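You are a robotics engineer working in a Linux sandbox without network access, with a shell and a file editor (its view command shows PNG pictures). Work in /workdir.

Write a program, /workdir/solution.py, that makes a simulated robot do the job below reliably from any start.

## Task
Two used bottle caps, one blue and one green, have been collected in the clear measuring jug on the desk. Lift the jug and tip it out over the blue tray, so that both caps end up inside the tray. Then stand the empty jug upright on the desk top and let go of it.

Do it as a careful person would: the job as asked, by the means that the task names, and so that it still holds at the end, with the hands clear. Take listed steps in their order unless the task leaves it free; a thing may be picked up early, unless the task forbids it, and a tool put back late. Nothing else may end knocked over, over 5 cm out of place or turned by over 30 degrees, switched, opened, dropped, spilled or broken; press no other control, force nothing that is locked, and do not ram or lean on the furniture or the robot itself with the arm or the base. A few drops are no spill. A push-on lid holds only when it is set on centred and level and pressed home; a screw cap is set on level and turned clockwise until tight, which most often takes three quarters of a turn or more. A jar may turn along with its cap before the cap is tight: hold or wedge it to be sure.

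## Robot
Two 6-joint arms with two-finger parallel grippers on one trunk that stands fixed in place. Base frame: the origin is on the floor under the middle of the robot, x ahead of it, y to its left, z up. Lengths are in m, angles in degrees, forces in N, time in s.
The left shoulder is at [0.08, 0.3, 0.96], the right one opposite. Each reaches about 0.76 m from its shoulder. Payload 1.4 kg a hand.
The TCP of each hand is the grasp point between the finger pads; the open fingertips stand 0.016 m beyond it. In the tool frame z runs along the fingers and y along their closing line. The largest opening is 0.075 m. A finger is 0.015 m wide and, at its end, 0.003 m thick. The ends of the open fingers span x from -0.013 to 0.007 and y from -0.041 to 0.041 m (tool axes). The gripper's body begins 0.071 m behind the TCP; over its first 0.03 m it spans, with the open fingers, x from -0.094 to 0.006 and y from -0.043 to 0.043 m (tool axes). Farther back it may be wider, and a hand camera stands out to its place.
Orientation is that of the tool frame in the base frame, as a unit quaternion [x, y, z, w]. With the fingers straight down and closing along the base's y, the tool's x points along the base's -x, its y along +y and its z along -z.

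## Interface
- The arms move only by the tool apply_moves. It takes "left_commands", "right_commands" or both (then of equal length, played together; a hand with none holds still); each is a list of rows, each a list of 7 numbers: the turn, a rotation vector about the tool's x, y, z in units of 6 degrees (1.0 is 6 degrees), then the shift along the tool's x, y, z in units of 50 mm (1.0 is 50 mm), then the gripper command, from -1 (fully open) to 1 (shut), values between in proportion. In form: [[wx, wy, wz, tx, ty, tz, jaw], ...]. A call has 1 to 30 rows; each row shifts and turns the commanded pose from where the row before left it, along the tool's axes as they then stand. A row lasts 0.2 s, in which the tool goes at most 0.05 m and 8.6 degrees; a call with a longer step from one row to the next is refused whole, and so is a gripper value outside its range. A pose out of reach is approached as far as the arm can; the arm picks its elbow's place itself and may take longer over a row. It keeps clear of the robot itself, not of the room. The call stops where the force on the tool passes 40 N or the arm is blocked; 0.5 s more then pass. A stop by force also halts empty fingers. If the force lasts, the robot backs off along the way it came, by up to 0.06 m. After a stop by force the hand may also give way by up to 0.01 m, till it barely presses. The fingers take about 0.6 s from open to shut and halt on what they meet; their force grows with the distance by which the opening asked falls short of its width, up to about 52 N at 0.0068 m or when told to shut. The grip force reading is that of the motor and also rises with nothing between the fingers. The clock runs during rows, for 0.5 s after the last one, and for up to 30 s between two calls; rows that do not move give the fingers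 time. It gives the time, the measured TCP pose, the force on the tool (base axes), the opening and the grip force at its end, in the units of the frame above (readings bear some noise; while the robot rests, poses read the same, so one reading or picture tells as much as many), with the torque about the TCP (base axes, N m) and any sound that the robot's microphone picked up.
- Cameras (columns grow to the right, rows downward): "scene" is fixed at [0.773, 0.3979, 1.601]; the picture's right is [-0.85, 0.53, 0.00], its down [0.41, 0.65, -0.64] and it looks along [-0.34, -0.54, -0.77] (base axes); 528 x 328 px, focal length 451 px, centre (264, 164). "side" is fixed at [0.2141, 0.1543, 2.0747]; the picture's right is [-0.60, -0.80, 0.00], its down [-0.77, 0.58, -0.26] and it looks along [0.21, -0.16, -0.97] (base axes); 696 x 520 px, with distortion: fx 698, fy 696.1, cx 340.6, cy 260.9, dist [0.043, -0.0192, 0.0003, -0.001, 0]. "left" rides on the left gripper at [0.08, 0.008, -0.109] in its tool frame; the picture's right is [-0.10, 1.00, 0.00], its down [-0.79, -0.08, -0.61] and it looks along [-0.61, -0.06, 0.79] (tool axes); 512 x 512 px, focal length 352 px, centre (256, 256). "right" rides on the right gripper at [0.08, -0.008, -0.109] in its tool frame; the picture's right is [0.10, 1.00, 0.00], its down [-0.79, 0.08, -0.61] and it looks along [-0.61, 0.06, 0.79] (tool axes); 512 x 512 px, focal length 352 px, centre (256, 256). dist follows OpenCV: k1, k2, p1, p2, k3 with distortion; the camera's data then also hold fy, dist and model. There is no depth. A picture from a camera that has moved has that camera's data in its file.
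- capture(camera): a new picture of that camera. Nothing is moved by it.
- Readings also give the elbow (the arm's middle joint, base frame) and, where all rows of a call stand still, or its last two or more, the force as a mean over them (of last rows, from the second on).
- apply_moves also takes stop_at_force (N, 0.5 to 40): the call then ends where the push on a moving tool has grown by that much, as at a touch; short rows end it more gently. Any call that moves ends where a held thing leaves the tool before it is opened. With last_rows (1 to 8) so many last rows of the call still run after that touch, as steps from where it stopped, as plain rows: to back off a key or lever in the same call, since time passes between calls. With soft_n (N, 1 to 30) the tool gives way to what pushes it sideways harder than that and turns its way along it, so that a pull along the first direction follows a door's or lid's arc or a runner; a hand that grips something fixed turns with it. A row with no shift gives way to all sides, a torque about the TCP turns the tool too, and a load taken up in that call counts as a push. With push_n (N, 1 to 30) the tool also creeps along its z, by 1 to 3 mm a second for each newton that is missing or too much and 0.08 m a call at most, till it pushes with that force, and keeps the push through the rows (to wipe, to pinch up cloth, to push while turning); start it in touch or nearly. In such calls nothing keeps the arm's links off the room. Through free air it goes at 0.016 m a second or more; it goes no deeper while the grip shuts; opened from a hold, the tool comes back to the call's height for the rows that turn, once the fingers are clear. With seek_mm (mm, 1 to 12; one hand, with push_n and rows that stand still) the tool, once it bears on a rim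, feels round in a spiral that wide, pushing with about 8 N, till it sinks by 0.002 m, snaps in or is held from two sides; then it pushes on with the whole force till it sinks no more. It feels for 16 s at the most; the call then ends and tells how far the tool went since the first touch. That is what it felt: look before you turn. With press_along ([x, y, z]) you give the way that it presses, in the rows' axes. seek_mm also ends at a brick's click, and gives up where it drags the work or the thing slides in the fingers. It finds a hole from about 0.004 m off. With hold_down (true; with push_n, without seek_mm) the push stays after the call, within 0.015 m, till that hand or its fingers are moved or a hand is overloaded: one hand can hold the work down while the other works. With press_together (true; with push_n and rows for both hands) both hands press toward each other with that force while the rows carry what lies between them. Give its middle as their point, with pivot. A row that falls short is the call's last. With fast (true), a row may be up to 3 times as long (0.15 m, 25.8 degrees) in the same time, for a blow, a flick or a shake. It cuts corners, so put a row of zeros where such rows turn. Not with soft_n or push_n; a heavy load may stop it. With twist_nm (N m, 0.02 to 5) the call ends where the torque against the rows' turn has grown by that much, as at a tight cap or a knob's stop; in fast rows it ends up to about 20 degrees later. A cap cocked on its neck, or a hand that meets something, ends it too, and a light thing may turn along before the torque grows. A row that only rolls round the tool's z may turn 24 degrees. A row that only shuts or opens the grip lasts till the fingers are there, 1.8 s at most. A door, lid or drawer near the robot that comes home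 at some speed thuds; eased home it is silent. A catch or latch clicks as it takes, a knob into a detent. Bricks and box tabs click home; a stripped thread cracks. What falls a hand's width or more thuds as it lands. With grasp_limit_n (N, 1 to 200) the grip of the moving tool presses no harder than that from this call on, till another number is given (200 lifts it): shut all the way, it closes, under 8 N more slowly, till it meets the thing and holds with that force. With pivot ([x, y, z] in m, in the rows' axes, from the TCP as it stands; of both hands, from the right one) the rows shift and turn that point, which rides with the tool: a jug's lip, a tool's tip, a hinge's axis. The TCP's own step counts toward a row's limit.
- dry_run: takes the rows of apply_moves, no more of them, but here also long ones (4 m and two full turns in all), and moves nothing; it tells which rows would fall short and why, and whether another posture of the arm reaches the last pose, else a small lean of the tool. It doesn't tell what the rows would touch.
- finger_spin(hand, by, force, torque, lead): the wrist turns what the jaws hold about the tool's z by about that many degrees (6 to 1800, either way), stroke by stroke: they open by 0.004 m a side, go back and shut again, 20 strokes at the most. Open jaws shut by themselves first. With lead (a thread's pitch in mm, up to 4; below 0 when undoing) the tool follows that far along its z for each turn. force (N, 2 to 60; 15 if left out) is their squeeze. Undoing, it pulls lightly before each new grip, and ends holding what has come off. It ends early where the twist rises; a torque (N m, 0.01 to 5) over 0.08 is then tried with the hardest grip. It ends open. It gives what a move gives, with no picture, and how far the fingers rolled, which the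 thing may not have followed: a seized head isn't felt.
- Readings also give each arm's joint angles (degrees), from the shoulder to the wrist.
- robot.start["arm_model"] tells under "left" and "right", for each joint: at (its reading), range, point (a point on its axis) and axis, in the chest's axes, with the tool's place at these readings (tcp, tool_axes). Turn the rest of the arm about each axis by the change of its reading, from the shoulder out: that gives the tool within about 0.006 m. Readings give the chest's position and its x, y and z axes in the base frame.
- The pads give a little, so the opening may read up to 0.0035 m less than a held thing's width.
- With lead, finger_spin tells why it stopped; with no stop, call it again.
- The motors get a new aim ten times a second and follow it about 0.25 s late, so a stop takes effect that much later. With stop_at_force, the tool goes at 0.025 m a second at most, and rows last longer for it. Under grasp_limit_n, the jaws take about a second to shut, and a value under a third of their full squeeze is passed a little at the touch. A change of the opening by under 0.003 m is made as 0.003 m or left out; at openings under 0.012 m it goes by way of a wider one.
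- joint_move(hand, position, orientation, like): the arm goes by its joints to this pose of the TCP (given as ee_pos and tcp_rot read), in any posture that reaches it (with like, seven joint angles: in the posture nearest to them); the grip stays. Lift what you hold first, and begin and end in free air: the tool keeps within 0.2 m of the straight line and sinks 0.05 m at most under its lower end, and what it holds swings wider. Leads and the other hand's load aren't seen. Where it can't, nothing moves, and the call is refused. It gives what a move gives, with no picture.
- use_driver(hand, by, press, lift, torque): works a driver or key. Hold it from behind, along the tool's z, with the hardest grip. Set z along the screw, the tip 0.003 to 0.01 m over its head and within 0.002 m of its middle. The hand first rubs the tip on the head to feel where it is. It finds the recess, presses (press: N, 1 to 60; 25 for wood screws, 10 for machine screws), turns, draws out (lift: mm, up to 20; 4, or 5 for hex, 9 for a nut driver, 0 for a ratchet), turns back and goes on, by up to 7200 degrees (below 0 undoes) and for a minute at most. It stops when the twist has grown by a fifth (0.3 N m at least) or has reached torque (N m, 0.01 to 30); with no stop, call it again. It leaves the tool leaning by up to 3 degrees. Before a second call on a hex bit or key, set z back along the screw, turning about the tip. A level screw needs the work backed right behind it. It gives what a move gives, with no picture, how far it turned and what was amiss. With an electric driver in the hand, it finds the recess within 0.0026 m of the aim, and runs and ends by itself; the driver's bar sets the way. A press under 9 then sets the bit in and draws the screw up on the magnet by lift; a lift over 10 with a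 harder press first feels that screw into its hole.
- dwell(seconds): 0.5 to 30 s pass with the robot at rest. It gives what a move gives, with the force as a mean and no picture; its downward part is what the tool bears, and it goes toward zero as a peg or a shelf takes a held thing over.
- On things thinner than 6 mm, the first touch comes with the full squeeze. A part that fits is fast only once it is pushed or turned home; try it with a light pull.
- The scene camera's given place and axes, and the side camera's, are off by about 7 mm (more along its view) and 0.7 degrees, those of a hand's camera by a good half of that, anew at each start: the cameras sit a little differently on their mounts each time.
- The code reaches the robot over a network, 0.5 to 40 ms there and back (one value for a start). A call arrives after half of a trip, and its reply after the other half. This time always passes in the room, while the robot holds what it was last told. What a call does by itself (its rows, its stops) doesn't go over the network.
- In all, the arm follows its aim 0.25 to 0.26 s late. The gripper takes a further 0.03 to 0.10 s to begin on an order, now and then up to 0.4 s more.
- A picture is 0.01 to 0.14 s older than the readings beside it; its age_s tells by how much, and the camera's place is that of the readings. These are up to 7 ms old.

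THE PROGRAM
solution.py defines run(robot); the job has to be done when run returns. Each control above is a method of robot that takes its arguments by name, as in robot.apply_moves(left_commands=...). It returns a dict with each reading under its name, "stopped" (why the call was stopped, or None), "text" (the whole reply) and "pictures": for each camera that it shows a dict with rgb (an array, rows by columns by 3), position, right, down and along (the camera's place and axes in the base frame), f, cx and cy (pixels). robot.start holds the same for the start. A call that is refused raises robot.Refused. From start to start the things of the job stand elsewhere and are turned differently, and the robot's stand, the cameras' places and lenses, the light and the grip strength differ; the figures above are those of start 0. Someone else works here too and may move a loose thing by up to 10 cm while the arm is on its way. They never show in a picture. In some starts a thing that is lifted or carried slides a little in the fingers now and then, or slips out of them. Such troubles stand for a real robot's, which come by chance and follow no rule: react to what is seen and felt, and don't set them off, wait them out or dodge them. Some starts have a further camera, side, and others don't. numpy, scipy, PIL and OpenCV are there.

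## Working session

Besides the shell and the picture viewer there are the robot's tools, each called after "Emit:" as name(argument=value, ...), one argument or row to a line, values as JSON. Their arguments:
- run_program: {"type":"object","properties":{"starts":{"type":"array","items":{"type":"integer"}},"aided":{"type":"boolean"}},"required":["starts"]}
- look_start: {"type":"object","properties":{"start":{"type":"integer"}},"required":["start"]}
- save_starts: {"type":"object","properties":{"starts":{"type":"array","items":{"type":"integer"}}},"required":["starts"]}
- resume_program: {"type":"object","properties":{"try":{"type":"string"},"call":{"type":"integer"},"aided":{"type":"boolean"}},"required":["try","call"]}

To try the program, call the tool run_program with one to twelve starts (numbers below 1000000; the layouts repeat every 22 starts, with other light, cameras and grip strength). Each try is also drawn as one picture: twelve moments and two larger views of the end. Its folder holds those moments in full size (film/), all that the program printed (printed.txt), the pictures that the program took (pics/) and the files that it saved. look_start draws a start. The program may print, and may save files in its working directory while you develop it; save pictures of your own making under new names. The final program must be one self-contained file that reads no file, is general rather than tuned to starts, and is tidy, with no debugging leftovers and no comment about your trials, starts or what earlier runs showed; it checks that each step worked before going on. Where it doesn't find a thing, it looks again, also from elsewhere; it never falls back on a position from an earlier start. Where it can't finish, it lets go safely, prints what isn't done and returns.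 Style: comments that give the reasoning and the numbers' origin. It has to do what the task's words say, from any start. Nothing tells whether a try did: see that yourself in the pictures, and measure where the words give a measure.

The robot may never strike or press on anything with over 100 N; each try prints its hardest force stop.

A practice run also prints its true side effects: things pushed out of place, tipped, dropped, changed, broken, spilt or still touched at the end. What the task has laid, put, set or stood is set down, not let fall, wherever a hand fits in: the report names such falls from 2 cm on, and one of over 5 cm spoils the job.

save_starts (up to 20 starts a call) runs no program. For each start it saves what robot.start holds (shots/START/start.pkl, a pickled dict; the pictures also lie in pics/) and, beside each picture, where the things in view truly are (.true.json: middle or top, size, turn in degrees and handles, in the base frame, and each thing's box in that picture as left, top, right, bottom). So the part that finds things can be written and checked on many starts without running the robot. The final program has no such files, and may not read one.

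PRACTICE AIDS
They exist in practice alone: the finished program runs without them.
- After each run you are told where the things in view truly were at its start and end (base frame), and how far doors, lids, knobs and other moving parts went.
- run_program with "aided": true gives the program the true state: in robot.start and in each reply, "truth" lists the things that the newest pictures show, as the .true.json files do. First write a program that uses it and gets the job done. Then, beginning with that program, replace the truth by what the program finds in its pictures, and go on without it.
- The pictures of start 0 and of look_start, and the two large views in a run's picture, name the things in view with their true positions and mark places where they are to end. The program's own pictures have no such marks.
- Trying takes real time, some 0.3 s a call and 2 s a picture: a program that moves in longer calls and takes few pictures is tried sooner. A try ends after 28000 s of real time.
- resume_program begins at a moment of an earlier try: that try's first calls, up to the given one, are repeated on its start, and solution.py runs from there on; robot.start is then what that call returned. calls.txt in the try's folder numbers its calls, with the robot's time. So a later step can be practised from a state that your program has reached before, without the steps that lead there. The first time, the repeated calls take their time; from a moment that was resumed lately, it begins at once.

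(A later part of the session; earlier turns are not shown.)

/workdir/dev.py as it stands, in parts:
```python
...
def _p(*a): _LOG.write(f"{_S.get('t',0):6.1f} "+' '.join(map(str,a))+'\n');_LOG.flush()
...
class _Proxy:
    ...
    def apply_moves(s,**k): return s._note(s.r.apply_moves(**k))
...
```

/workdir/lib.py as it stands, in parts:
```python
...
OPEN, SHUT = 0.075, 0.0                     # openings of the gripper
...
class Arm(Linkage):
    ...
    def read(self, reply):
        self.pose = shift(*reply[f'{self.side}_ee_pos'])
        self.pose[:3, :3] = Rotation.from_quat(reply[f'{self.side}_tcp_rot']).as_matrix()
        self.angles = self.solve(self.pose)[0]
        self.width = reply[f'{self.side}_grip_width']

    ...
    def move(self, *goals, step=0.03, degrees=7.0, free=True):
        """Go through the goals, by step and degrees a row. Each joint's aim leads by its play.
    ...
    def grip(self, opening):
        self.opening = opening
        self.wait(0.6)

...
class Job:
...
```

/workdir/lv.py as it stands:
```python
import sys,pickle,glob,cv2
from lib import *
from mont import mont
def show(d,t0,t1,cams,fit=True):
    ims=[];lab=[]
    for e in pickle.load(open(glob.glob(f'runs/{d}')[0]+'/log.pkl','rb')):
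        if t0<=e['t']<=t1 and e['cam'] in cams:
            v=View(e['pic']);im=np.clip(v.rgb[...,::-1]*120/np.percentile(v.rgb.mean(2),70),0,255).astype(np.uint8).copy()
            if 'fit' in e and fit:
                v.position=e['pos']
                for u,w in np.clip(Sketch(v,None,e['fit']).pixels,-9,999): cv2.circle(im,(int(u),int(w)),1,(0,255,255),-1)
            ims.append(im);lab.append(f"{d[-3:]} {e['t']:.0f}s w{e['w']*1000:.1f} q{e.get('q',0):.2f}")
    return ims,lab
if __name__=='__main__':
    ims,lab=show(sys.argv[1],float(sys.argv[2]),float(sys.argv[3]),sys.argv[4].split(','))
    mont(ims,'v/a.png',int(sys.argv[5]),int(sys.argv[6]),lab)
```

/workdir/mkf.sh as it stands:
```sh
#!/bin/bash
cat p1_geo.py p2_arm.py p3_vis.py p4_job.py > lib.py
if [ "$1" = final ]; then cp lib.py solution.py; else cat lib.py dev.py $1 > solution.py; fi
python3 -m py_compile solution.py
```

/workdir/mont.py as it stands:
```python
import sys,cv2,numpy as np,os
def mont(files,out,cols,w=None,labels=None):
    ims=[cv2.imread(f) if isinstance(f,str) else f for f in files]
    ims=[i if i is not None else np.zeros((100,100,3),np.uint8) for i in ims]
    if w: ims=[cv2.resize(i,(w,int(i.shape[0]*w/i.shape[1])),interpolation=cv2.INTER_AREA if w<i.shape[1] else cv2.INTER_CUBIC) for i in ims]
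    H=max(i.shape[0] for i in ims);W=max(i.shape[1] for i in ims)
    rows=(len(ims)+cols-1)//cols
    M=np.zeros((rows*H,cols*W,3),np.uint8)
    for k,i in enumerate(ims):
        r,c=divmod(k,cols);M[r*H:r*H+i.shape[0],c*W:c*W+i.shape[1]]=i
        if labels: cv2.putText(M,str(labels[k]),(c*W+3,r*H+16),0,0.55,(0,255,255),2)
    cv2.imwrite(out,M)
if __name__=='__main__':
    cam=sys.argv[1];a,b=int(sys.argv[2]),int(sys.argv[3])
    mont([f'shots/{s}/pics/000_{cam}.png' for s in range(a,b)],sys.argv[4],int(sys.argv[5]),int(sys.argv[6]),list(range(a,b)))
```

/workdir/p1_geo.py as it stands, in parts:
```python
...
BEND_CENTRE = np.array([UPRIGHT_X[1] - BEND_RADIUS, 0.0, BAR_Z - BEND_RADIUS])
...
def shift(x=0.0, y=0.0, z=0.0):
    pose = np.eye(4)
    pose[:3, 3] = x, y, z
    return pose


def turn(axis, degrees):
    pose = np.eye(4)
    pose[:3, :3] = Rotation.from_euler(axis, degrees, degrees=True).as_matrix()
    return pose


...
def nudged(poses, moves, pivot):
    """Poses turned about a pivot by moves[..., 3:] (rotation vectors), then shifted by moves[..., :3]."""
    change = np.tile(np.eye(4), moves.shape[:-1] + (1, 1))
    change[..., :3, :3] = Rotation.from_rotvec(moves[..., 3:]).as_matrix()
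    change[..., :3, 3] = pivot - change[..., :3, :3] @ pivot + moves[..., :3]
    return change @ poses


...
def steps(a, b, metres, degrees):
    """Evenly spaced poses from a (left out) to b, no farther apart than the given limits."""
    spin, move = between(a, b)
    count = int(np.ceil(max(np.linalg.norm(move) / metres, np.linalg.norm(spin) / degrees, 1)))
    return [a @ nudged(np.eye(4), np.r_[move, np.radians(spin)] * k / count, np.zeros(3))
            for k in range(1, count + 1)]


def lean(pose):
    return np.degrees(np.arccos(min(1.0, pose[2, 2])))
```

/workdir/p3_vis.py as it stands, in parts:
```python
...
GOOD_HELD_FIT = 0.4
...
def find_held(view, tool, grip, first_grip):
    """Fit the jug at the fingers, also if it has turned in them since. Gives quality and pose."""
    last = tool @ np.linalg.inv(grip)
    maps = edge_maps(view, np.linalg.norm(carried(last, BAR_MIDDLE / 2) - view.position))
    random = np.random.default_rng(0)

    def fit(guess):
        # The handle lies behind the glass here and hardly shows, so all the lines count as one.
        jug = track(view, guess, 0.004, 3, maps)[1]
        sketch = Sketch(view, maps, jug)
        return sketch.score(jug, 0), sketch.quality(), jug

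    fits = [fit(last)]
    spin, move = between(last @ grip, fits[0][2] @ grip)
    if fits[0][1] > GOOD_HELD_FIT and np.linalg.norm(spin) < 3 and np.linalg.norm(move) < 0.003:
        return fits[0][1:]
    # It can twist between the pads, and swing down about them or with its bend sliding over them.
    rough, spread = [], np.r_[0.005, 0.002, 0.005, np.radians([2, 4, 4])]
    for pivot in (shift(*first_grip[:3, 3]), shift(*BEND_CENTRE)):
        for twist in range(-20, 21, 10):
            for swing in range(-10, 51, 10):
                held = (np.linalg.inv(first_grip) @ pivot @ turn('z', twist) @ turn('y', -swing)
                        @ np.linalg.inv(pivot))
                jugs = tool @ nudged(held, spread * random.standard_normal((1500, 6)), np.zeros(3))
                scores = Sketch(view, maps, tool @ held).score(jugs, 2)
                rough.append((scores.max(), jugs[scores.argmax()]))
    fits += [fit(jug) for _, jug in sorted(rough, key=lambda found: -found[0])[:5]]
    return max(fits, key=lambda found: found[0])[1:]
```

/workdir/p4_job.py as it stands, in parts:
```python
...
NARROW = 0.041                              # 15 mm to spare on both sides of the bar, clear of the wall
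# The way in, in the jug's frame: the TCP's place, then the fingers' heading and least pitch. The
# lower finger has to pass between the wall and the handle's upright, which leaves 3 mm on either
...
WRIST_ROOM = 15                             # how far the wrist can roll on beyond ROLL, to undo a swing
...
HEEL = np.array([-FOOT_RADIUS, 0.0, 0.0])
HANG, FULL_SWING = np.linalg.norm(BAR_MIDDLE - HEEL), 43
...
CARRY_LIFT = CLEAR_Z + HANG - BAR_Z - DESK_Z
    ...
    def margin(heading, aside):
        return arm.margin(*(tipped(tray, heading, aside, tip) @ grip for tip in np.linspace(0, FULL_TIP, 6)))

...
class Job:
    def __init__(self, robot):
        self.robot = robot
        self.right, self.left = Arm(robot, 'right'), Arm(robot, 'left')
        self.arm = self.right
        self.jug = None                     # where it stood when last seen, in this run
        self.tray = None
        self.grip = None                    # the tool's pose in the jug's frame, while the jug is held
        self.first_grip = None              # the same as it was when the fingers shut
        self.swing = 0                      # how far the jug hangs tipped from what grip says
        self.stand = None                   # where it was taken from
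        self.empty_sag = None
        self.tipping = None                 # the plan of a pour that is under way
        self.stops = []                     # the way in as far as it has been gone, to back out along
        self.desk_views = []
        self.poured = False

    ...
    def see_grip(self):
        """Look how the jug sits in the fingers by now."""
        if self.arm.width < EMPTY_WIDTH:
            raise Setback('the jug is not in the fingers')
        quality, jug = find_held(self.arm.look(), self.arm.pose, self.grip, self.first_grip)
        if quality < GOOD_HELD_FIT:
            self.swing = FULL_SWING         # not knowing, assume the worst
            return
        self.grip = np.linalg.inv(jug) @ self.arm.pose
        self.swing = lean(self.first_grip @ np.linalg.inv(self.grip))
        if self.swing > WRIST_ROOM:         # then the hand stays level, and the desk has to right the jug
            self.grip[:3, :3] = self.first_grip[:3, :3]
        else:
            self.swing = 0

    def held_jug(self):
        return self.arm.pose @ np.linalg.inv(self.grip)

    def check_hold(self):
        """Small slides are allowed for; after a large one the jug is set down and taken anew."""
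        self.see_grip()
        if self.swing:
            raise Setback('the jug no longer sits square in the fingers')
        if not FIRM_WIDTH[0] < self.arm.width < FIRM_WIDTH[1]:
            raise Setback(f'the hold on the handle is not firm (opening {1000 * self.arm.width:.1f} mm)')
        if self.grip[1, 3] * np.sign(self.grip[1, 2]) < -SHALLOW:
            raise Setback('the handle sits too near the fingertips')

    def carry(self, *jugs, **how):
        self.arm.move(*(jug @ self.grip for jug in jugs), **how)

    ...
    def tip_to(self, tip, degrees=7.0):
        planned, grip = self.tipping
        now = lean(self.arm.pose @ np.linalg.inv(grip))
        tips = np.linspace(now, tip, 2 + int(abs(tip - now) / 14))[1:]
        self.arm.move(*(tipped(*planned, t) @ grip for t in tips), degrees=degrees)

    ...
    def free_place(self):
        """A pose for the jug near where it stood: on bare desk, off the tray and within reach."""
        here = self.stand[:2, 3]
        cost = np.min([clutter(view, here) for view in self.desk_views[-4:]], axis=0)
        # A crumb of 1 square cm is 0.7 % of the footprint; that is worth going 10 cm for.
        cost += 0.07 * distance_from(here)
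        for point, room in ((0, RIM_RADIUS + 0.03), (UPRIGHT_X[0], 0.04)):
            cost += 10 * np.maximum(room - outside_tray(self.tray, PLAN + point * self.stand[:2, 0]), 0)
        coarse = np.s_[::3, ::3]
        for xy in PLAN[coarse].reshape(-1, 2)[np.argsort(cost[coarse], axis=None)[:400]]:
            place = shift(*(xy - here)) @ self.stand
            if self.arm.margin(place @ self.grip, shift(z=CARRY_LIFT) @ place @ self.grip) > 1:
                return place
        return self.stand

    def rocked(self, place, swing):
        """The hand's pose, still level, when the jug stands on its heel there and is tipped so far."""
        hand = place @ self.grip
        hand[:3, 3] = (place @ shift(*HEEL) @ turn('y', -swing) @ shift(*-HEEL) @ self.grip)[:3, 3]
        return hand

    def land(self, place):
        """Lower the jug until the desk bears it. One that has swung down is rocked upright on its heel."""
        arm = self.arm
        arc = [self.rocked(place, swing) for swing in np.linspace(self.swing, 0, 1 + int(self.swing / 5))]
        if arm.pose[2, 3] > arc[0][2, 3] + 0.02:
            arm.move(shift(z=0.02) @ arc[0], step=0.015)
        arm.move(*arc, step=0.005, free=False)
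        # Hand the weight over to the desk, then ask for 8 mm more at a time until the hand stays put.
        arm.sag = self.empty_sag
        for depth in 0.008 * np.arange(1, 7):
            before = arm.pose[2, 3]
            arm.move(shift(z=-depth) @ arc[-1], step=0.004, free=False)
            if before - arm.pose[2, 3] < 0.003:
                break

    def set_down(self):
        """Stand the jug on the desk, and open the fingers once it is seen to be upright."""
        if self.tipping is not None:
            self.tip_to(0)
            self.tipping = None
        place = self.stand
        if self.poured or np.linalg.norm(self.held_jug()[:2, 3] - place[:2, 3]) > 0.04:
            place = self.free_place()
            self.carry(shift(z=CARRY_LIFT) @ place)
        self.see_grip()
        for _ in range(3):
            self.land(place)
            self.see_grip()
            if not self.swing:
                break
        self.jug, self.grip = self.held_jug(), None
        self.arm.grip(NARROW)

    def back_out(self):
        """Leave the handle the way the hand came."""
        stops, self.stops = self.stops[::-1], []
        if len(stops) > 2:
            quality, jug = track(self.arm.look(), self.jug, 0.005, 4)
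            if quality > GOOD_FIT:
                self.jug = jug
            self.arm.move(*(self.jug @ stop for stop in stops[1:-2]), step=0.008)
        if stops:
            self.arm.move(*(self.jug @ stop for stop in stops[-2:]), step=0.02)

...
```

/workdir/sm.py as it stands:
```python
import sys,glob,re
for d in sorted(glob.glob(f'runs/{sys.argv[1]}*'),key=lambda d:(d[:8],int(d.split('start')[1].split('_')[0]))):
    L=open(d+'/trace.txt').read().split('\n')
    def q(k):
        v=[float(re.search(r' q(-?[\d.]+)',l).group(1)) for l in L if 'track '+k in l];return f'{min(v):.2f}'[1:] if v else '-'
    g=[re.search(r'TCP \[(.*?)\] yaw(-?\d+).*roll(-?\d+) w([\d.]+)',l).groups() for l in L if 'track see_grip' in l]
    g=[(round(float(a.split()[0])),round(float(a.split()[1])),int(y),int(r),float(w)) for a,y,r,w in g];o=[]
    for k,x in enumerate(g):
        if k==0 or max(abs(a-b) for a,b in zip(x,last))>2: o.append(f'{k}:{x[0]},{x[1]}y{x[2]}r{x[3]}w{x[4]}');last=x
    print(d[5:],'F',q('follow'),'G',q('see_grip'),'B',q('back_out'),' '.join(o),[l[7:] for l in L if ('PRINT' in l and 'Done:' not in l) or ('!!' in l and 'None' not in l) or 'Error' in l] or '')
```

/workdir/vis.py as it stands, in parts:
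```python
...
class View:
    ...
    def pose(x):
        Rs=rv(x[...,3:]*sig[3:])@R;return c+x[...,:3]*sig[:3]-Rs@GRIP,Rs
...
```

```bash
cd /workdir && cat > x1.py <<'E'

# ---- practice only: loosen the grip once, to test the reaction
import os as _os
_case=int(_os.getcwd().split('start')[1].split('_')[0])%4
_sg=Job.see_grip
def _see(s):
    _S['k']=_S.get('k',-1)+1
    if _S['k']==(1,2,3,5)[_case]:
        a=s.arm
        for lim,n in((1,_S.get('rows',4)),(200,4)):
            a.read(s.robot.apply_moves(**{a.side+'_commands':[[0,0,0,0,0,0,1]]*n},grasp_limit_n=lim));_p('LOOSEN',lim,a.width,_S['F'])
    return _sg(s)
Job.see_grip=_see
E
./mkf.sh x1.py && echo ok
```

```text
ok
```

Emit:
run_program(
  starts=[44,45,62,55],
)

```text
start 44: the program ran to its end; ended at 81 s after 53 calls; force stops 0; side effects: none; picture: runs/022_start44/film.png
truly, at the start (base frame, m): measuring jug middle [0.721, -0.014, 0.833], turned -90.0 degrees; plastic tray middle [0.452, -0.026, 0.782], turned -7.0 degrees; used bottle cap middle [0.74, -0.02, 0.77], turned -90.0 degrees; used bottle cap middle [0.7, 0.02, 0.771], turned -90.0 degrees; plaster flake middle [0.659, 0.038, 0.761], turned -90.0 degrees; desk bin pedal middle [0.749, 0.52, 0.789], turned to -0.0 degrees (shut 0.0, open 10.0)
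truly, at the end (base frame, m): measuring jug middle [0.75, -0.081, 0.832], turned -90.0 degrees; plastic tray middle [0.452, -0.026, 0.782], turned -7.0 degrees; used bottle cap middle [0.402, -0.02, 0.769], turned 42.0 degrees; used bottle cap middle [0.389, 0.02, 0.769], turned -100.0 degrees; kitchen scale tare button middle [0.604, -0.725, 0.929], slid to -0.0 (shut 0.0, open 0.002)
truly, parts that move: desk bin pedal turns from 0 (shut) to 10 (open) degrees: -0 at the start, -0 to -0 on the way, -0 at the end; hand soap bottle pump slides from 0 (shut) to 13 (open) mm: -0 at the start, -0 to -0 on the way, -0 at the end; green spray bottle trigger turns from 0 (shut) to 20 (open) degrees: -0 at the start, -0 to -0 on the way, -0 at the end; kitchen scale tare button slides from 0 (shut) to 2 (open) mm: -0 at the start, -0 to -0 on the way, -0 at the end
Done: both caps are in the tray and the empty jug stands on the desk.

start 45: the program ran to its end; ended at 80 s after 53 calls; force stops 0; side effects: none; picture: runs/022_start45/film.png
truly, at the start (base frame, m): measuring jug middle [0.721, -0.014, 0.833], turned -90.0 degrees; plastic tray middle [0.445, 0.015, 0.782], turned -173.0 degrees; used bottle cap middle [0.74, -0.02, 0.77], turned -90.0 degrees; used bottle cap middle [0.7, 0.02, 0.771], turned -90.0 degrees; grey desk top [0.78, 0.45, 0.76], turned -90.0 degrees; plaster flake middle [0.659, 0.038, 0.761], turned -90.0 degrees; desk bin pedal middle [0.749, 0.52, 0.789], turned to -0.0 degrees (shut 0.0, open 10.0); plaster flake middle [0.698, -0.012, 0.76], turned -13.0 degrees
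truly, at the end (base frame, m): measuring jug middle [0.756, -0.062, 0.832], turned -89.0 degrees; plastic tray middle [0.445, 0.015, 0.782], turned -173.0 degrees; used bottle cap middle [0.532, 0.033, 0.778], turned -34.0 degrees; used bottle cap middle [0.358, 0.057, 0.769], turned 4.0 degrees; grey desk top [0.78, 0.45, 0.76], turned -90.0 degrees; kitchen scale tare button middle [0.604, -0.725, 0.929], slid to -0.0 (shut 0.0, open 0.002)
truly, parts that move: desk bin pedal turns from 0 (shut) to 10 (open) degrees: -0 at the start, -0 to -0 on the way, -0 at the end; hand soap bottle pump slides from 0 (shut) to 13 (open) mm: -0 at the start, -0 to -0 on the way, -0 at the end; kitchen scale tare button slides from 0 (shut) to 2 (open) mm: -0 at the start, -0 to -0 on the way, -0 at the end
Done: both caps are in the tray and the empty jug stands on the desk.

start 62: the program ran to its end; ended at 85 s after 55 calls; force stops 0; side effects: none; picture: runs/022_start62/film.png
truly, at the start (base frame, m): measuring jug middle [0.721, -0.014, 0.833], turned -90.0 degrees; plastic tray middle [0.46, -0.048, 0.782], turned -96.0 degrees; used bottle cap middle [0.74, -0.02, 0.77], turned -90.0 degrees; used bottle cap middle [0.7, 0.02, 0.771], turned -90.0 degrees; grey desk top [0.78, 0.45, 0.76], turned -90.0 degrees; plaster flake middle [0.659, 0.038, 0.761], turned -90.0 degrees; desk bin pedal middle [0.749, 0.52, 0.789], turned to -0.0 degrees (shut 0.0, open 10.0); plaster flake middle [0.698, -0.012, 0.76], turned -13.0 degrees
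truly, at the end (base frame, m): measuring jug middle [0.766, -0.074, 0.832], turned -88.0 degrees; plastic tray middle [0.46, -0.048, 0.782], turned -96.0 degrees; used bottle cap middle [0.486, -0.028, 0.769], turned 118.0 degrees; used bottle cap middle [0.401, -0.035, 0.769], turned 167.0 degrees; grey desk top [0.78, 0.45, 0.76], turned -90.0 degrees; kitchen scale tare button middle [0.604, -0.725, 0.929], slid to -0.0 (shut 0.0, open 0.002)
truly, parts that move: desk bin pedal turns from 0 (shut) to 10 (open) degrees: -0 at the start, -0 to -0 on the way, -0 at the end; hand soap bottle pump slides from 0 (shut) to 13 (open) mm: -0 at the start, -0 to -0 on the way, -0 at the end; kitchen scale tare button slides from 0 (shut) to 2 (open) mm: -0 at the start, -0 to -0 on the way, -0 at the end
Done: both caps are in the tray and the empty jug stands on the desk.

start 55: the program ran to its end; ended at 80 s after 55 calls; force stops 0; side effects: none; picture: runs/022_start55/film.png
truly, at the start (base frame, m): measuring jug middle [0.721, -0.014, 0.833], turned -90.0 degrees; plastic tray middle [0.456, 0.071, 0.782], turned 180.0 degrees; used bottle cap middle [0.74, -0.02, 0.77], turned -90.0 degrees; used bottle cap middle [0.7, 0.02, 0.771], turned -90.0 degrees; grey desk top [0.78, 0.45, 0.76], turned -90.0 degrees; plaster flake middle [0.659, 0.038, 0.761], turned -90.0 degrees; desk bin pedal middle [0.749, 0.52, 0.789], turned to -0.0 degrees (shut 0.0, open 10.0); plaster flake middle [0.698, -0.012, 0.76], turned -13.0 degrees
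truly, at the end (base frame, m): measuring jug middle [0.743, -0.076, 0.832], turned -89.0 degrees; plastic tray middle [0.456, 0.071, 0.782], turned 180.0 degrees; used bottle cap middle [0.428, 0.155, 0.778], turned -153.0 degrees; used bottle cap middle [0.376, 0.1, 0.769], turned 131.0 degrees; grey desk top [0.78, 0.45, 0.76], turned -90.0 degrees; kitchen scale tare button middle [0.604, -0.725, 0.929], slid to -0.0 (shut 0.0, open 0.002)
truly, parts that move: desk bin pedal turns from 0 (shut) to 10 (open) degrees: -0 at the start, -0 to -0 on the way, -0 at the end; hand soap bottle pump slides from 0 (shut) to 13 (open) mm: -0 at the start, -0 to -0 on the way, -0 at the end; kitchen scale tare button slides from 0 (shut) to 2 (open) mm: -0 at the start, -0 to -0 on the way, -0 at the end
Done: both caps are in the tray and the empty jug stands on the desk.
```

```bash
cd /workdir && python3 sm.py 022; grep LOOSEN runs/022*/trace.txt
```

```text
022_start44 F .61 G .67 B .67 0:72,-4y81r96w11.3 
022_start45 F .52 G .56 B .48 0:74,-4y80r99w12.0 
022_start55 F .57 G .62 B .55 0:73,-3y83r99w12.1 
022_start62 F .60 G .71 B .75 0:74,-2y81r100w12.2 
runs/022_start44/trace.txt:  34.1 LOOSEN 1 0.0119 5.0
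runs/022_start44/trace.txt:  35.4 LOOSEN 200 0.0112 51.5
runs/022_start45/trace.txt:  37.1 LOOSEN 1 0.0127 4.7
runs/022_start45/trace.txt:  38.4 LOOSEN 200 0.0118 52.1
runs/022_start55/trace.txt:  57.8 LOOSEN 1 0.0128 5.0
runs/022_start55/trace.txt:  59.1 LOOSEN 200 0.012 50.3
runs/022_start62/trace.txt:  44.1 LOOSEN 1 0.0128 6.0
runs/022_start62/trace.txt:  45.4 LOOSEN 200 0.0119 57.3
```

```bash
cd /workdir && python3 - <<'E'
s=open('x1.py').read()
s=s.replace("for lim,n in((1,_S.get('rows',4)),(200,4)):","for lim,n in((_S.get('w',.026),2),(0,4)):").replace("[[0,0,0,0,0,0,1]]*n},grasp_limit_n=lim)","[[0,0,0,0,0,0,1-2*lim/OPEN]]*n})")
open('x1.py','w').write(s)
E
./mkf.sh x1.py && echo ok
```

```text
ok
```

Emit:
run_program(
  starts=[44,45,62,55],
)

```text
start 44: the program ran to its end; ended at 301 s after 175 calls; force stops 0; side effects: jug tipped; picture: runs/023_start44/film.png
truly, at the start (base frame, m): measuring jug middle [0.721, -0.014, 0.833], turned -90.0 degrees; plastic tray middle [0.452, -0.026, 0.782], turned -7.0 degrees; used bottle cap middle [0.74, -0.02, 0.77], turned -90.0 degrees; used bottle cap middle [0.7, 0.02, 0.771], turned -90.0 degrees; plaster flake middle [0.659, 0.038, 0.761], turned -90.0 degrees; desk bin pedal middle [0.749, 0.52, 0.789], turned to -0.0 degrees (shut 0.0, open 10.0)
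truly, at the end (base frame, m): measuring jug middle [0.724, -0.048, 0.855], turned -86.0 degrees; plastic tray middle [0.452, -0.026, 0.782], turned -7.0 degrees; used bottle cap middle [0.739, -0.04, 0.785], turned 124.0 degrees; used bottle cap middle [0.72, -0.039, 0.78], turned 70.0 degrees; kitchen scale tare button middle [0.604, -0.725, 0.929], slid to -0.0 (shut 0.0, open 0.002)
truly, parts that move: desk bin pedal turns from 0 (shut) to 10 (open) degrees: -0 at the start, -0 to -0 on the way, -0 at the end; hand soap bottle pump slides from 0 (shut) to 13 (open) mm: -0 at the start, -0 to -0 on the way, -0 at the end; green spray bottle trigger turns from 0 (shut) to 20 (open) degrees: -0 at the start, -0 to -0 on the way, -0 at the end; kitchen scale tare button slides from 0 (shut) to 2 (open) mm: -0 at the start, -0 to -0 on the way, -0 at the end
Setback: the jug no longer sits square in the fingers.
Setback: the jug is not to be seen standing on the desk.
Setback: the jug is not to be seen standing on the desk.
Setback: the jug is not to be seen standing on the desk.
Setback: the jug is not to be seen standing on the desk.
Setback: the jug is not to be seen standing on the desk.
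Setback: the jug is not to be seen standing on the desk.
Setback: the jug is not to be seen standing on the desk.
Not done: the jug is not to be seen standing on the desk; the caps are not poured out.

start 45: the program ran to its end; ended at 333 s after 153 calls; force stops 0; side effects: jug tipped; picture: runs/023_start45/film.png
truly, at the start (base frame, m): measuring jug middle [0.721, -0.014, 0.833], turned -90.0 degrees; plastic tray middle [0.445, 0.015, 0.782], turned -173.0 degrees; used bottle cap middle [0.74, -0.02, 0.77], turned -90.0 degrees; used bottle cap middle [0.7, 0.02, 0.771], turned -90.0 degrees; grey desk top [0.78, 0.45, 0.76], turned -90.0 degrees; plaster flake middle [0.659, 0.038, 0.761], turned -90.0 degrees; desk bin pedal middle [0.749, 0.52, 0.789], turned to -0.0 degrees (shut 0.0, open 10.0); plaster flake middle [0.698, -0.012, 0.76], turned -13.0 degrees
truly, at the end (base frame, m): measuring jug middle [0.596, -0.274, 0.808], turned -26.0 degrees; plastic tray middle [0.445, 0.015, 0.782], turned -173.0 degrees; used bottle cap middle [0.624, -0.124, 0.766], turned 175.0 degrees; used bottle cap middle [0.581, -0.099, 0.766], turned -20.0 degrees; grey desk top [0.78, 0.45, 0.76], turned -90.0 degrees; kitchen scale tare button middle [0.604, -0.725, 0.929], slid to -0.0 (shut 0.0, open 0.002)
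truly, parts that move: desk bin pedal turns from 0 (shut) to 10 (open) degrees: -0 at the start, -0 to -0 on the way, -0 at the end; hand soap bottle pump slides from 0 (shut) to 13 (open) mm: -0 at the start, -0 to -0 on the way, -0 at the end; kitchen scale tare button slides from 0 (shut) to 2 (open) mm: -0 at the start, -0 to -0 on the way, -0 at the end
Setback: the jug no longer sits square in the fingers.
Setback: the jug is not to be seen standing on the desk.
Setback: the jug is not to be seen standing on the desk.
Setback: the jug is not to be seen standing on the desk.
Setback: the jug is not to be seen standing on the desk.
Setback: the jug is not to be seen standing on the desk.
Setback: the jug is not to be seen standing on the desk.
Setback: the jug is not to be seen standing on the desk.
Not done: the jug is not to be seen standing on the desk; the caps are not poured out.

start 62: the program ran to its end; ended at 87 s after 55 calls; force stops 0; side effects: none; picture: runs/023_start62/film.png
truly, at the start (base frame, m): measuring jug middle [0.721, -0.014, 0.833], turned -90.0 degrees; plastic tray middle [0.46, -0.048, 0.782], turned -96.0 degrees; used bottle cap middle [0.74, -0.02, 0.77], turned -90.0 degrees; used bottle cap middle [0.7, 0.02, 0.771], turned -90.0 degrees; grey desk top [0.78, 0.45, 0.76], turned -90.0 degrees; plaster flake middle [0.659, 0.038, 0.761], turned -90.0 degrees; desk bin pedal middle [0.749, 0.52, 0.789], turned to -0.0 degrees (shut 0.0, open 10.0); plaster flake middle [0.698, -0.012, 0.76], turned -13.0 degrees
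truly, at the end (base frame, m): measuring jug middle [0.762, -0.074, 0.832], turned -88.0 degrees; plastic tray middle [0.46, -0.048, 0.782], turned -96.0 degrees; used bottle cap middle [0.423, -0.087, 0.769], turned 44.0 degrees; used bottle cap middle [0.397, 0.007, 0.769], turned 178.0 degrees; grey desk top [0.78, 0.45, 0.76], turned -90.0 degrees; kitchen scale tare button middle [0.604, -0.725, 0.929], slid to -0.0 (shut 0.0, open 0.002)
truly, parts that move: desk bin pedal turns from 0 (shut) to 10 (open) degrees: -0 at the start, -0 to -0 on the way, -0 at the end; hand soap bottle pump slides from 0 (shut) to 13 (open) mm: -0 at the start, -0 to -0 on the way, -0 at the end; kitchen scale tare button slides from 0 (shut) to 2 (open) mm: -0 at the start, -0 to -0 on the way, -0 at the end
Done: both caps are in the tray and the empty jug stands on the desk.

start 55: the program ran to its end; ended at 328 s after 105 calls; force stops 0; side effects: jug tipped; jug is still touched; picture: runs/023_start55/film.png
truly, at the start (base frame, m): measuring jug middle [0.721, -0.014, 0.833], turned -90.0 degrees; plastic tray middle [0.456, 0.071, 0.782], turned 180.0 degrees; used bottle cap middle [0.74, -0.02, 0.77], turned -90.0 degrees; used bottle cap middle [0.7, 0.02, 0.771], turned -90.0 degrees; grey desk top [0.78, 0.45, 0.76], turned -90.0 degrees; plaster flake middle [0.659, 0.038, 0.761], turned -90.0 degrees; desk bin pedal middle [0.749, 0.52, 0.789], turned to -0.0 degrees (shut 0.0, open 10.0); plaster flake middle [0.698, -0.012, 0.76], turned -13.0 degrees
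truly, at the end (base frame, m): measuring jug middle [0.747, -0.126, 0.854], turned -86.0 degrees; plastic tray middle [0.456, 0.071, 0.782], turned 180.0 degrees; used bottle cap middle [0.402, 0.139, 0.769], turned -171.0 degrees; used bottle cap middle [0.389, 0.067, 0.778], turned -50.0 degrees; grey desk top [0.78, 0.45, 0.76], turned -90.0 degrees; plaster flake middle [0.698, -0.012, 0.76], turned -13.0 degrees; plaster flake middle [0.787, 0.013, 0.761], turned 141.0 degrees; plaster flake middle [0.659, 0.038, 0.761], turned -90.0 degrees; plaster flake middle [0.732, 0.053, 0.761], turned 64.0 degrees; hand soap bottle pump middle [1.0, -0.125, 0.918], slid to -0.0 (shut 0.0, open 0.013); plaster flake middle [0.845, 0.047, 0.761], turned -142.0 degrees; lid middle [0.99, -0.02, 0.999], turned -90.0 degrees; cleaner bottle middle [0.99, -0.02, 0.884], turned -90.0 degrees; hand soap bottle middle [1.0, -0.135, 0.828], turned -90.0 degrees
truly, parts that move: desk bin pedal turns from 0 (shut) to 10 (open) degrees: -0 at the start, -0 to -0 on the way, -0 at the end; hand soap bottle pump slides from 0 (shut) to 13 (open) mm: -0 at the start, -0 to -0 on the way, -0 at the end
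Setback: the arm was stopped: stopped in row 16 (right hand): the arm was blocked; the commanded pose is now the measured one.
Setback: the arm was stopped: stopped in row 12 (right hand): the arm was blocked; the commanded pose is now the measured one.
Setback: the arm was stopped: stopped in row 16 (right hand): the arm was blocked; the commanded pose is now the measured one.
Setback: the arm was stopped: stopped in row 12 (right hand): the arm was blocked; the commanded pose is now the measured one.
Setback: the arm was stopped: stopped in row 12 (right hand): the arm was blocked; the commanded pose is now the measured one.
Setback: the arm was stopped: stopped in row 12 (right hand): the arm was blocked; the commanded pose is now the measured one.
Setback: the arm was stopped: stopped in row 12 (right hand): the arm was blocked; the commanded pose is now the measured one.
Not done: the arm was stopped: stopped in row 12 (right hand): the arm was blocked; the commanded pose is now the measured one; the hand could not be taken clear: the arm was stopped: stopped in row 16 (right hand): the arm was blocked; the commanded pose is now the measured one.
```

```bash
cd /workdir; grep -E "move|PRINT|!!|see_grip|LOOSEN|back_out" runs/023_start44/trace.txt | cut -c1-210 | sed -n 11,36p; echo; grep -E "move|PRINT|!!|see_grip|LOOSEN|back_out" runs/023_start55/trace.txt | cut -c1-210 | sed -n 22,34p; cat > z.py <<'E'
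from lv import *
ims,lab=show('023_start44',33,92,['right']);a,b=show('023_start55',55,70,['right']);c,d=show('023_start45',36,110,['right'])
mont(ims[:6]+a[:2]+c[:4],'v/a.png',4,400,lab[:6]+b[:2]+d[:4])
E
python3 z.py
```

```text
  32.5 #21 move carry<take<work r [ 717.4  -72.6 1017.6] err [-1.7  1.3 -2.7] [ 0.3  0.2 -0.8] sag [-0.  -1.  -1.  -1.9 -0.2  0.9] m18 w11.8 F51.9
  33.6 LOOSEN 0.026 0.026 0.5
  35.1 LOOSEN 0 0.0112 51.5
  35.1    track see_grip<check_hold<take q0.66 [732.8 -97.7 860. ] h-87 l45.9 TCP [ 90.2 -14.7 129.5] yaw83 pit10 roll144 w11.2
  35.1 PRINT Setback: the jug no longer sits square in the fingers.
  35.1    track see_grip<set_down<let_go q0.64 [731.9 -97.  860.6] h-87 l45.8 TCP [ 90.  -14.4 128.7] yaw83 pit10 roll144 w11.2
  44.4 #26 move land<set_down<let_go r [707.1  42.4 973.4] err [-0.2  1.7  3.6] [ 0.2 -0.   0.2] sag [-0.1 -0.7 -0.7 -2.5 -0.1  0.7] m11 w11.1 F52.2
  53.8 #28 move land<set_down<let_go r [707.  -89.6 890.4] err [-1.2 11.5 52.8] [-7.3  3.   5.7] sag [-0.1 -0.7 -0.7 -2.5 -0.1  0.7] m17 w11.1 F52.4
  57.5 #29 move land<set_down<let_go r [707.  -89.6 882.4] err [ 1.1  9.4 59.4] [-7.6  2.9  6.1] sag [-0.1 -0.1 -0.4  0.5  0.1  0.1] m17 w11.1 F51.7
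  57.5    track see_grip<set_down<let_go q0.67 [744.2 -87.  788.5] h-89 l39.6 TCP [ 89.6 -14.6 129. ] yaw80 pit8 roll143 w11.1
  73.7 #32 move land<set_down<let_go r [706.9 -89.2 890.7] err [-0.7 14.6 52.3] [-6.6  3.6  5.5] sag [-0.1 -0.1 -0.4  0.5  0.1  0.1] m17 w11.1 F51.6
  77.7 #33 move land<set_down<let_go r [706.9 -89.2 882.7] err [-0.4 11.5 59.1] [-7.7  3.3  6.3] sag [-0.1 -0.1 -0.4  0.5  0.1  0.1] m17 w11.1 F52.1
  77.7    track see_grip<set_down<let_go q0.66 [741.7 -84.5 788.6] h-87 l39.1 TCP [ 88.2 -15.5 129.4] yaw79 pit7 roll143 w11.1
  93.8 #36 move land<set_down<let_go r [705.9 -87.8 891.1] err [ 0.4 13.9 52.2] [-6.5  3.5  5.2] sag [-0.1 -0.1 -0.4  0.5  0.1  0.1] m17 w11.1 F52.5
  97.8 #37 move land<set_down<let_go r [705.9 -87.8 883.1] err [-0.  11.3 58.4] [-7.3  3.2  6. ] sag [-0.1 -0.1 -0.4  0.5  0.1  0.1] m17 w11.1 F52.0
  97.8    track see_grip<set_down<let_go q0.68 [734.9 -80.3 787.7] h-85 l38.4 TCP [ 89.5 -13.5 127.7] yaw78 pit7 roll142 w11.1
 103.1    track back_out<let_go<work q0.06 [739.7  20.2 808.7] h-94 l7.2 d [-0.7 -2.8 -6.1] [  2.2   0.6 -13.9] TCP [108.5  -7.1 123. ] yaw87 pit1 roll100 w41.4 
 107.0 #41 move back_out<let_go<work r [682.1 -65.5 947. ] err [ 1.7  0.6 -1.2] [ 0.2 -0.1 -0.1] sag [-0.1 -0.3  0.2 -0.1  0.1  0. ] m15 w41.2 F0.1
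 108.9 #42 move back_out<let_go<work r [581.5 -49.9 986.5] err [0.7 1.4 2. ] [-0.3  0.1 -0.1] sag [-0.1 -0.4  0.5 -0.   0.2  0.1] m13 w41.2 F0.1
 112.2 #45 move travel<look_at<survey r [ 596.8 -106.   981. ] err [-2.4  0.4 -2.9] [0.9 0.1 0.2] sag [-0.2 -0.4  0.5 -0.4  0.1 -0. ] m22 w75.0 F0.0
 115.4 #47 move travel<look_at<survey r [582.6 -86.2 981. ] err [ 2.  -1.3  1.8] [-0.3 -0.4  0.1] sag [-0.1 -0.5  0.8 -0.4  0.4 -0.1] m22 w75.0 F0.0
 118.6 #49 move travel<look_at<survey r [597.5 -38.9 981. ] err [-1.4  0.2 -2.5] [ 0.2  0.4 -0.1] sag [-0.1 -0.4  0.2 -0.   0.2  0.1] m21 w75.0 F0.0
 120.1 #51 move travel<look_at<survey r [602.5 -89.7 981. ] err [ 0.5 -0.9  1. ] [ 0.  -0.3  0.1] sag [-0.1 -0.4  0.5 -0.4  0.3  0. ] m22 w75.0 F0.1
 124.1 #53 move travel<look_at<places_for_jug r [ 402.2 -109.9 1058.8] err [-2.5  2.1  3.5] [-0.7  0.5 -0.2] sag [-0.2 -0.1  0.4 -0.1  0.1 -0.1] m25 w75.0 F0.1
 126.6 #55 move travel<look_at<survey r [604.3 -85.9 981. ] err [-0.6 -2.1 -6.4] [ 0.6 -0.1 -0.2] sag [-0.1 -0.2 -0.1  0.1  0.   0.3] m22 w75.0 F0.0
 131.9 #57 move travel<look_at<places_for_jug r [ 323.7 -300.  1058.8] err [-0.8  1.1  4.7] [-0.9 -0.4  0.3] sag [-0.8  0.2  0.   0.   0.9 -0.6] m30 w75.0 F0.1

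  55.6 #35 move tip_to<set_down<let_go r [ 554.2  -75.6 1015.1] err [-0.4  0.6 -3.5] [ 0.3  0.1 -2.1] sag [ 0.1 -0.9 -0.4 -2.2 -0.1  1.2] m19 w11.6 F50.2
  57.8 #36 move carry<set_down<let_go r [ 753.  -132.3  996.4] err [-0.7  1.7 -4.5] [ 0.4 -0.1 -0.2] sag [-0.1 -1.  -0.6 -2.3 -0.   1.2] m19 w11.6 F50.1
  59.2 LOOSEN 0.026 0.0257 1.7
  60.7 LOOSEN 0 0.0116 50.3
  60.7    track see_grip<set_down<let_go q0.66 [ 754.4 -194.1  834.1] h-75 l58.3 TCP [ 89.8 -14.6 128.7] yaw81 pit12 roll151 w11.6
  66.8 #40 move land<set_down<let_go r [746.5  13.6 945.3] err [-3.9 -3.6 -1.7] [ 3.1 -0.  -1.4] sag [ 0.2  2.1 -3.8 -5.4 -0.8  0.8] m6 w11.6 F49.9
  76.6 #42 move land<set_down<let_go r [ 742.7 -146.2  872.6] err [-0.1  6.7 54.6] [-7.4  2.3  3.2] sag [ 0.2  2.1 -3.8 -5.4 -0.8  0.8] m20 w11.6 F50.2
  80.9    !! [] stopped in row 16 (right hand): the arm was blocked; the commanded pose is now the measured one
  80.9 #43 move land<set_down<let_go r [ 742.7 -146.2  864.6] err [-3.5  5.7 64.2] [-6.1  2.7  2.7] sag [0. 0. 0. 0. 0. 0.] m20 w11.6 F49.9
  80.9 PRINT Setback: the arm was stopped: stopped in row 16 (right hand): the arm was blocked; the commanded pose is now the measured one.
  82.3 #44 move carry<set_down<let_go r [ 742.7 -146.2  993.3] err [ -2.6  -0.9 -26.4] [ 3.6 -0.6 -2. ] sag [ 0.  -0.8 -0.8 -1.8  0.   0.3] m20 w11.6 F49.7
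  82.3    track see_grip<set_down<let_go q0.63 [ 737.5 -202.9  819.8] h-68 l56.0 TCP [ 89.8 -14.2 128.5] yaw80 pit11 roll151 w11.6
  89.0 #46 move land<set_down<let_go r [746.9  12.5 945.2] err [ 0.3 -0.7 -3.8] [ 1.  -0.2 -0.9] sag [ 0.1 -0.7 -0.7 -2.9 -0.1  0.5] m6 w11.6 F50.4
```

View /workdir/v/a.png

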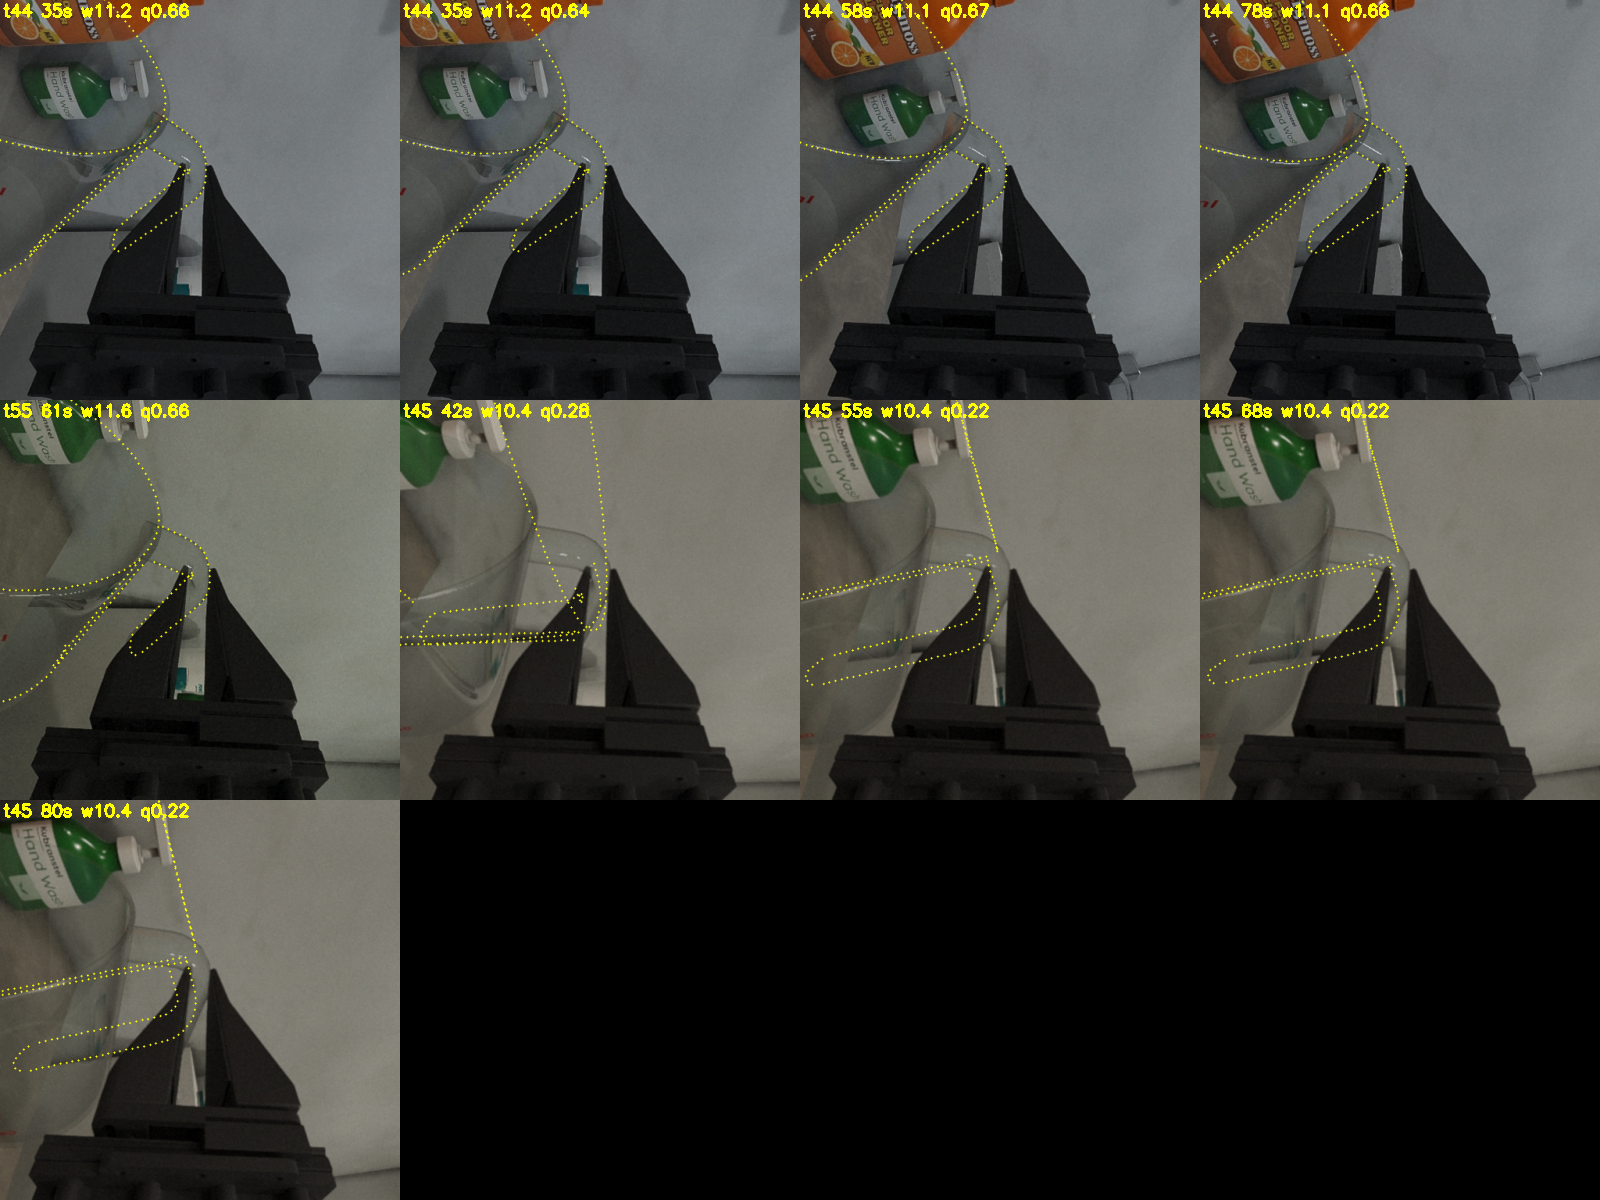

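```bash
cd /workdir && cat > ed.py <<'E'
class Ed:
    def __init__(s,f): s.f=f;s.s=open(f).read()
    def rep(s,a,b):
        assert s.s.count(a)==1,(s.s.count(a),a);s.s=s.s.replace(a,b);return s
    def cut(s,a,b,new):
        i=s.s.index(a);j=s.s.index(b,i) if b else len(s.s);s.s=s.s[:i]+new+s.s[j:];return s
    def save(s): open(s.f,'w').write(s.s)
E
python3 - <<'E'
from ed import Ed
Ed('p1_geo.py').rep('''def lean(pose):''','''def swung(degrees, pivot):
    """The jug tipped toward its spout about a point, in its own frame."""
    return shift(*pivot) @ turn('y', -degrees) @ shift(*-pivot)


def lean(pose):''').save()
Ed('p3_vis.py').cut("    for pivot in (shift(*first_grip","                jugs = tool @ nudged",'''    pinch = first_grip[:3, 3]
    for pivot, swings in ((pinch, range(-10, 41, 10)), (BEND_CENTRE, range(20, 91, 10))):
        for swing in swings:
            for twist in range(-20, 21, 10):
                twisted = nudged(swung(swing, pivot), np.radians([0, 0, 0, 0, 0, twist]), pinch)
                held = np.linalg.inv(first_grip) @ twisted
''').save()
e=Ed('p4_job.py')
e.cut("        if quality < GOOD_HELD_FIT:","    def held_jug",'''        if quality > GOOD_HELD_FIT:
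            self.grip = np.linalg.inv(jug) @ self.arm.pose
        else:                               # not knowing, assume that it hangs freely
            self.grip = swung(-FULL_SWING, BEND_CENTRE) @ self.first_grip

    def tilt(self):
        """How far the jug has swung down in the fingers beyond what the wrist can make up for."""
        axis = (self.first_grip @ np.linalg.inv(self.grip))[:3, 2]
        return max(0.0, np.degrees(np.arctan2(-axis[0], axis[2])) - WRIST_ROOM)

''')
e.rep("        if self.swing:\n","        if self.tilt():\n")
e.rep("        self.swing = 0                      # how far the jug hangs tipped from what grip says\n","")
e.cut("    def rocked(","    def back_out(",'''    def land(self, place):
        """Lower the jug until the desk bears it: upright, or on its heel if the wrist cannot right it."""
        arm, place = self.arm, place @ swung(self.tilt(), HEEL)
        if self.held_jug()[2, 3] > place[2, 3] + 0.02:
            self.carry(shift(z=0.02) @ place, step=0.015)
        self.carry(place, step=0.005, free=False)
        # Hand the weight over to the desk, then ask for 8 mm more at a time until the hand stays put.
        arm.sag = self.empty_sag
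        for depth in 0.008 * np.arange(1, 7):
            before = arm.pose[2, 3]
            self.carry(shift(z=-depth) @ place, step=0.004, free=False)
            if before - arm.pose[2, 3] < 0.003:
                break

    def rock_upright(self, place):
        """Ease the fingers, so that the jug turns freely on the lower one, and lead it round its heel."""
        self.arm.grip(EASED)
        grips = steps(self.grip, self.first_grip, 0.002, 3)
        tilts = np.linspace(self.tilt(), 0, len(grips) + 1)[1:]
        self.arm.move(*(place @ swung(tilt, HEEL) @ grip for tilt, grip in zip(tilts, grips)),
                      step=0.008, free=False)

    def set_down(self):
        """Stand the jug on the desk, and open the fingers once it is seen to be upright."""
        if self.tipping is not None:
            self.tip_to(0)
            self.tipping = None
        place = self.stand
        if self.poured or np.linalg.norm((self.arm.pose - place @ self.first_grip)[:2, 3]) > 0.04:
            place = self.free_place()
            self.arm.move(shift(z=CARRY_LIFT) @ place @ self.first_grip)
        self.see_grip()
        for _ in range(3):
            self.land(place)
            if self.tilt():
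                self.rock_upright(place)
            self.see_grip()
            if lean(np.linalg.inv(place) @ self.held_jug()) < 10:
                break
        self.jug, self.grip = self.held_jug(), None
        self.arm.grip(NARROW)

''')
e.rep("self.arm.margin(place @ self.grip, shift(z=CARRY_LIFT) @ place @ self.grip) > 1","self.arm.margin(place @ self.first_grip, shift(z=CARRY_LIFT) @ place @ self.first_grip) > 3")
e.rep("# The way in, in the jug's frame","EASED = 0.022                               # the bar is free to turn between the pads, but is still guided\n# The way in, in the jug's frame")
e.save()
E
./mkf.sh x1.py && echo ok
```

```text
ok
```

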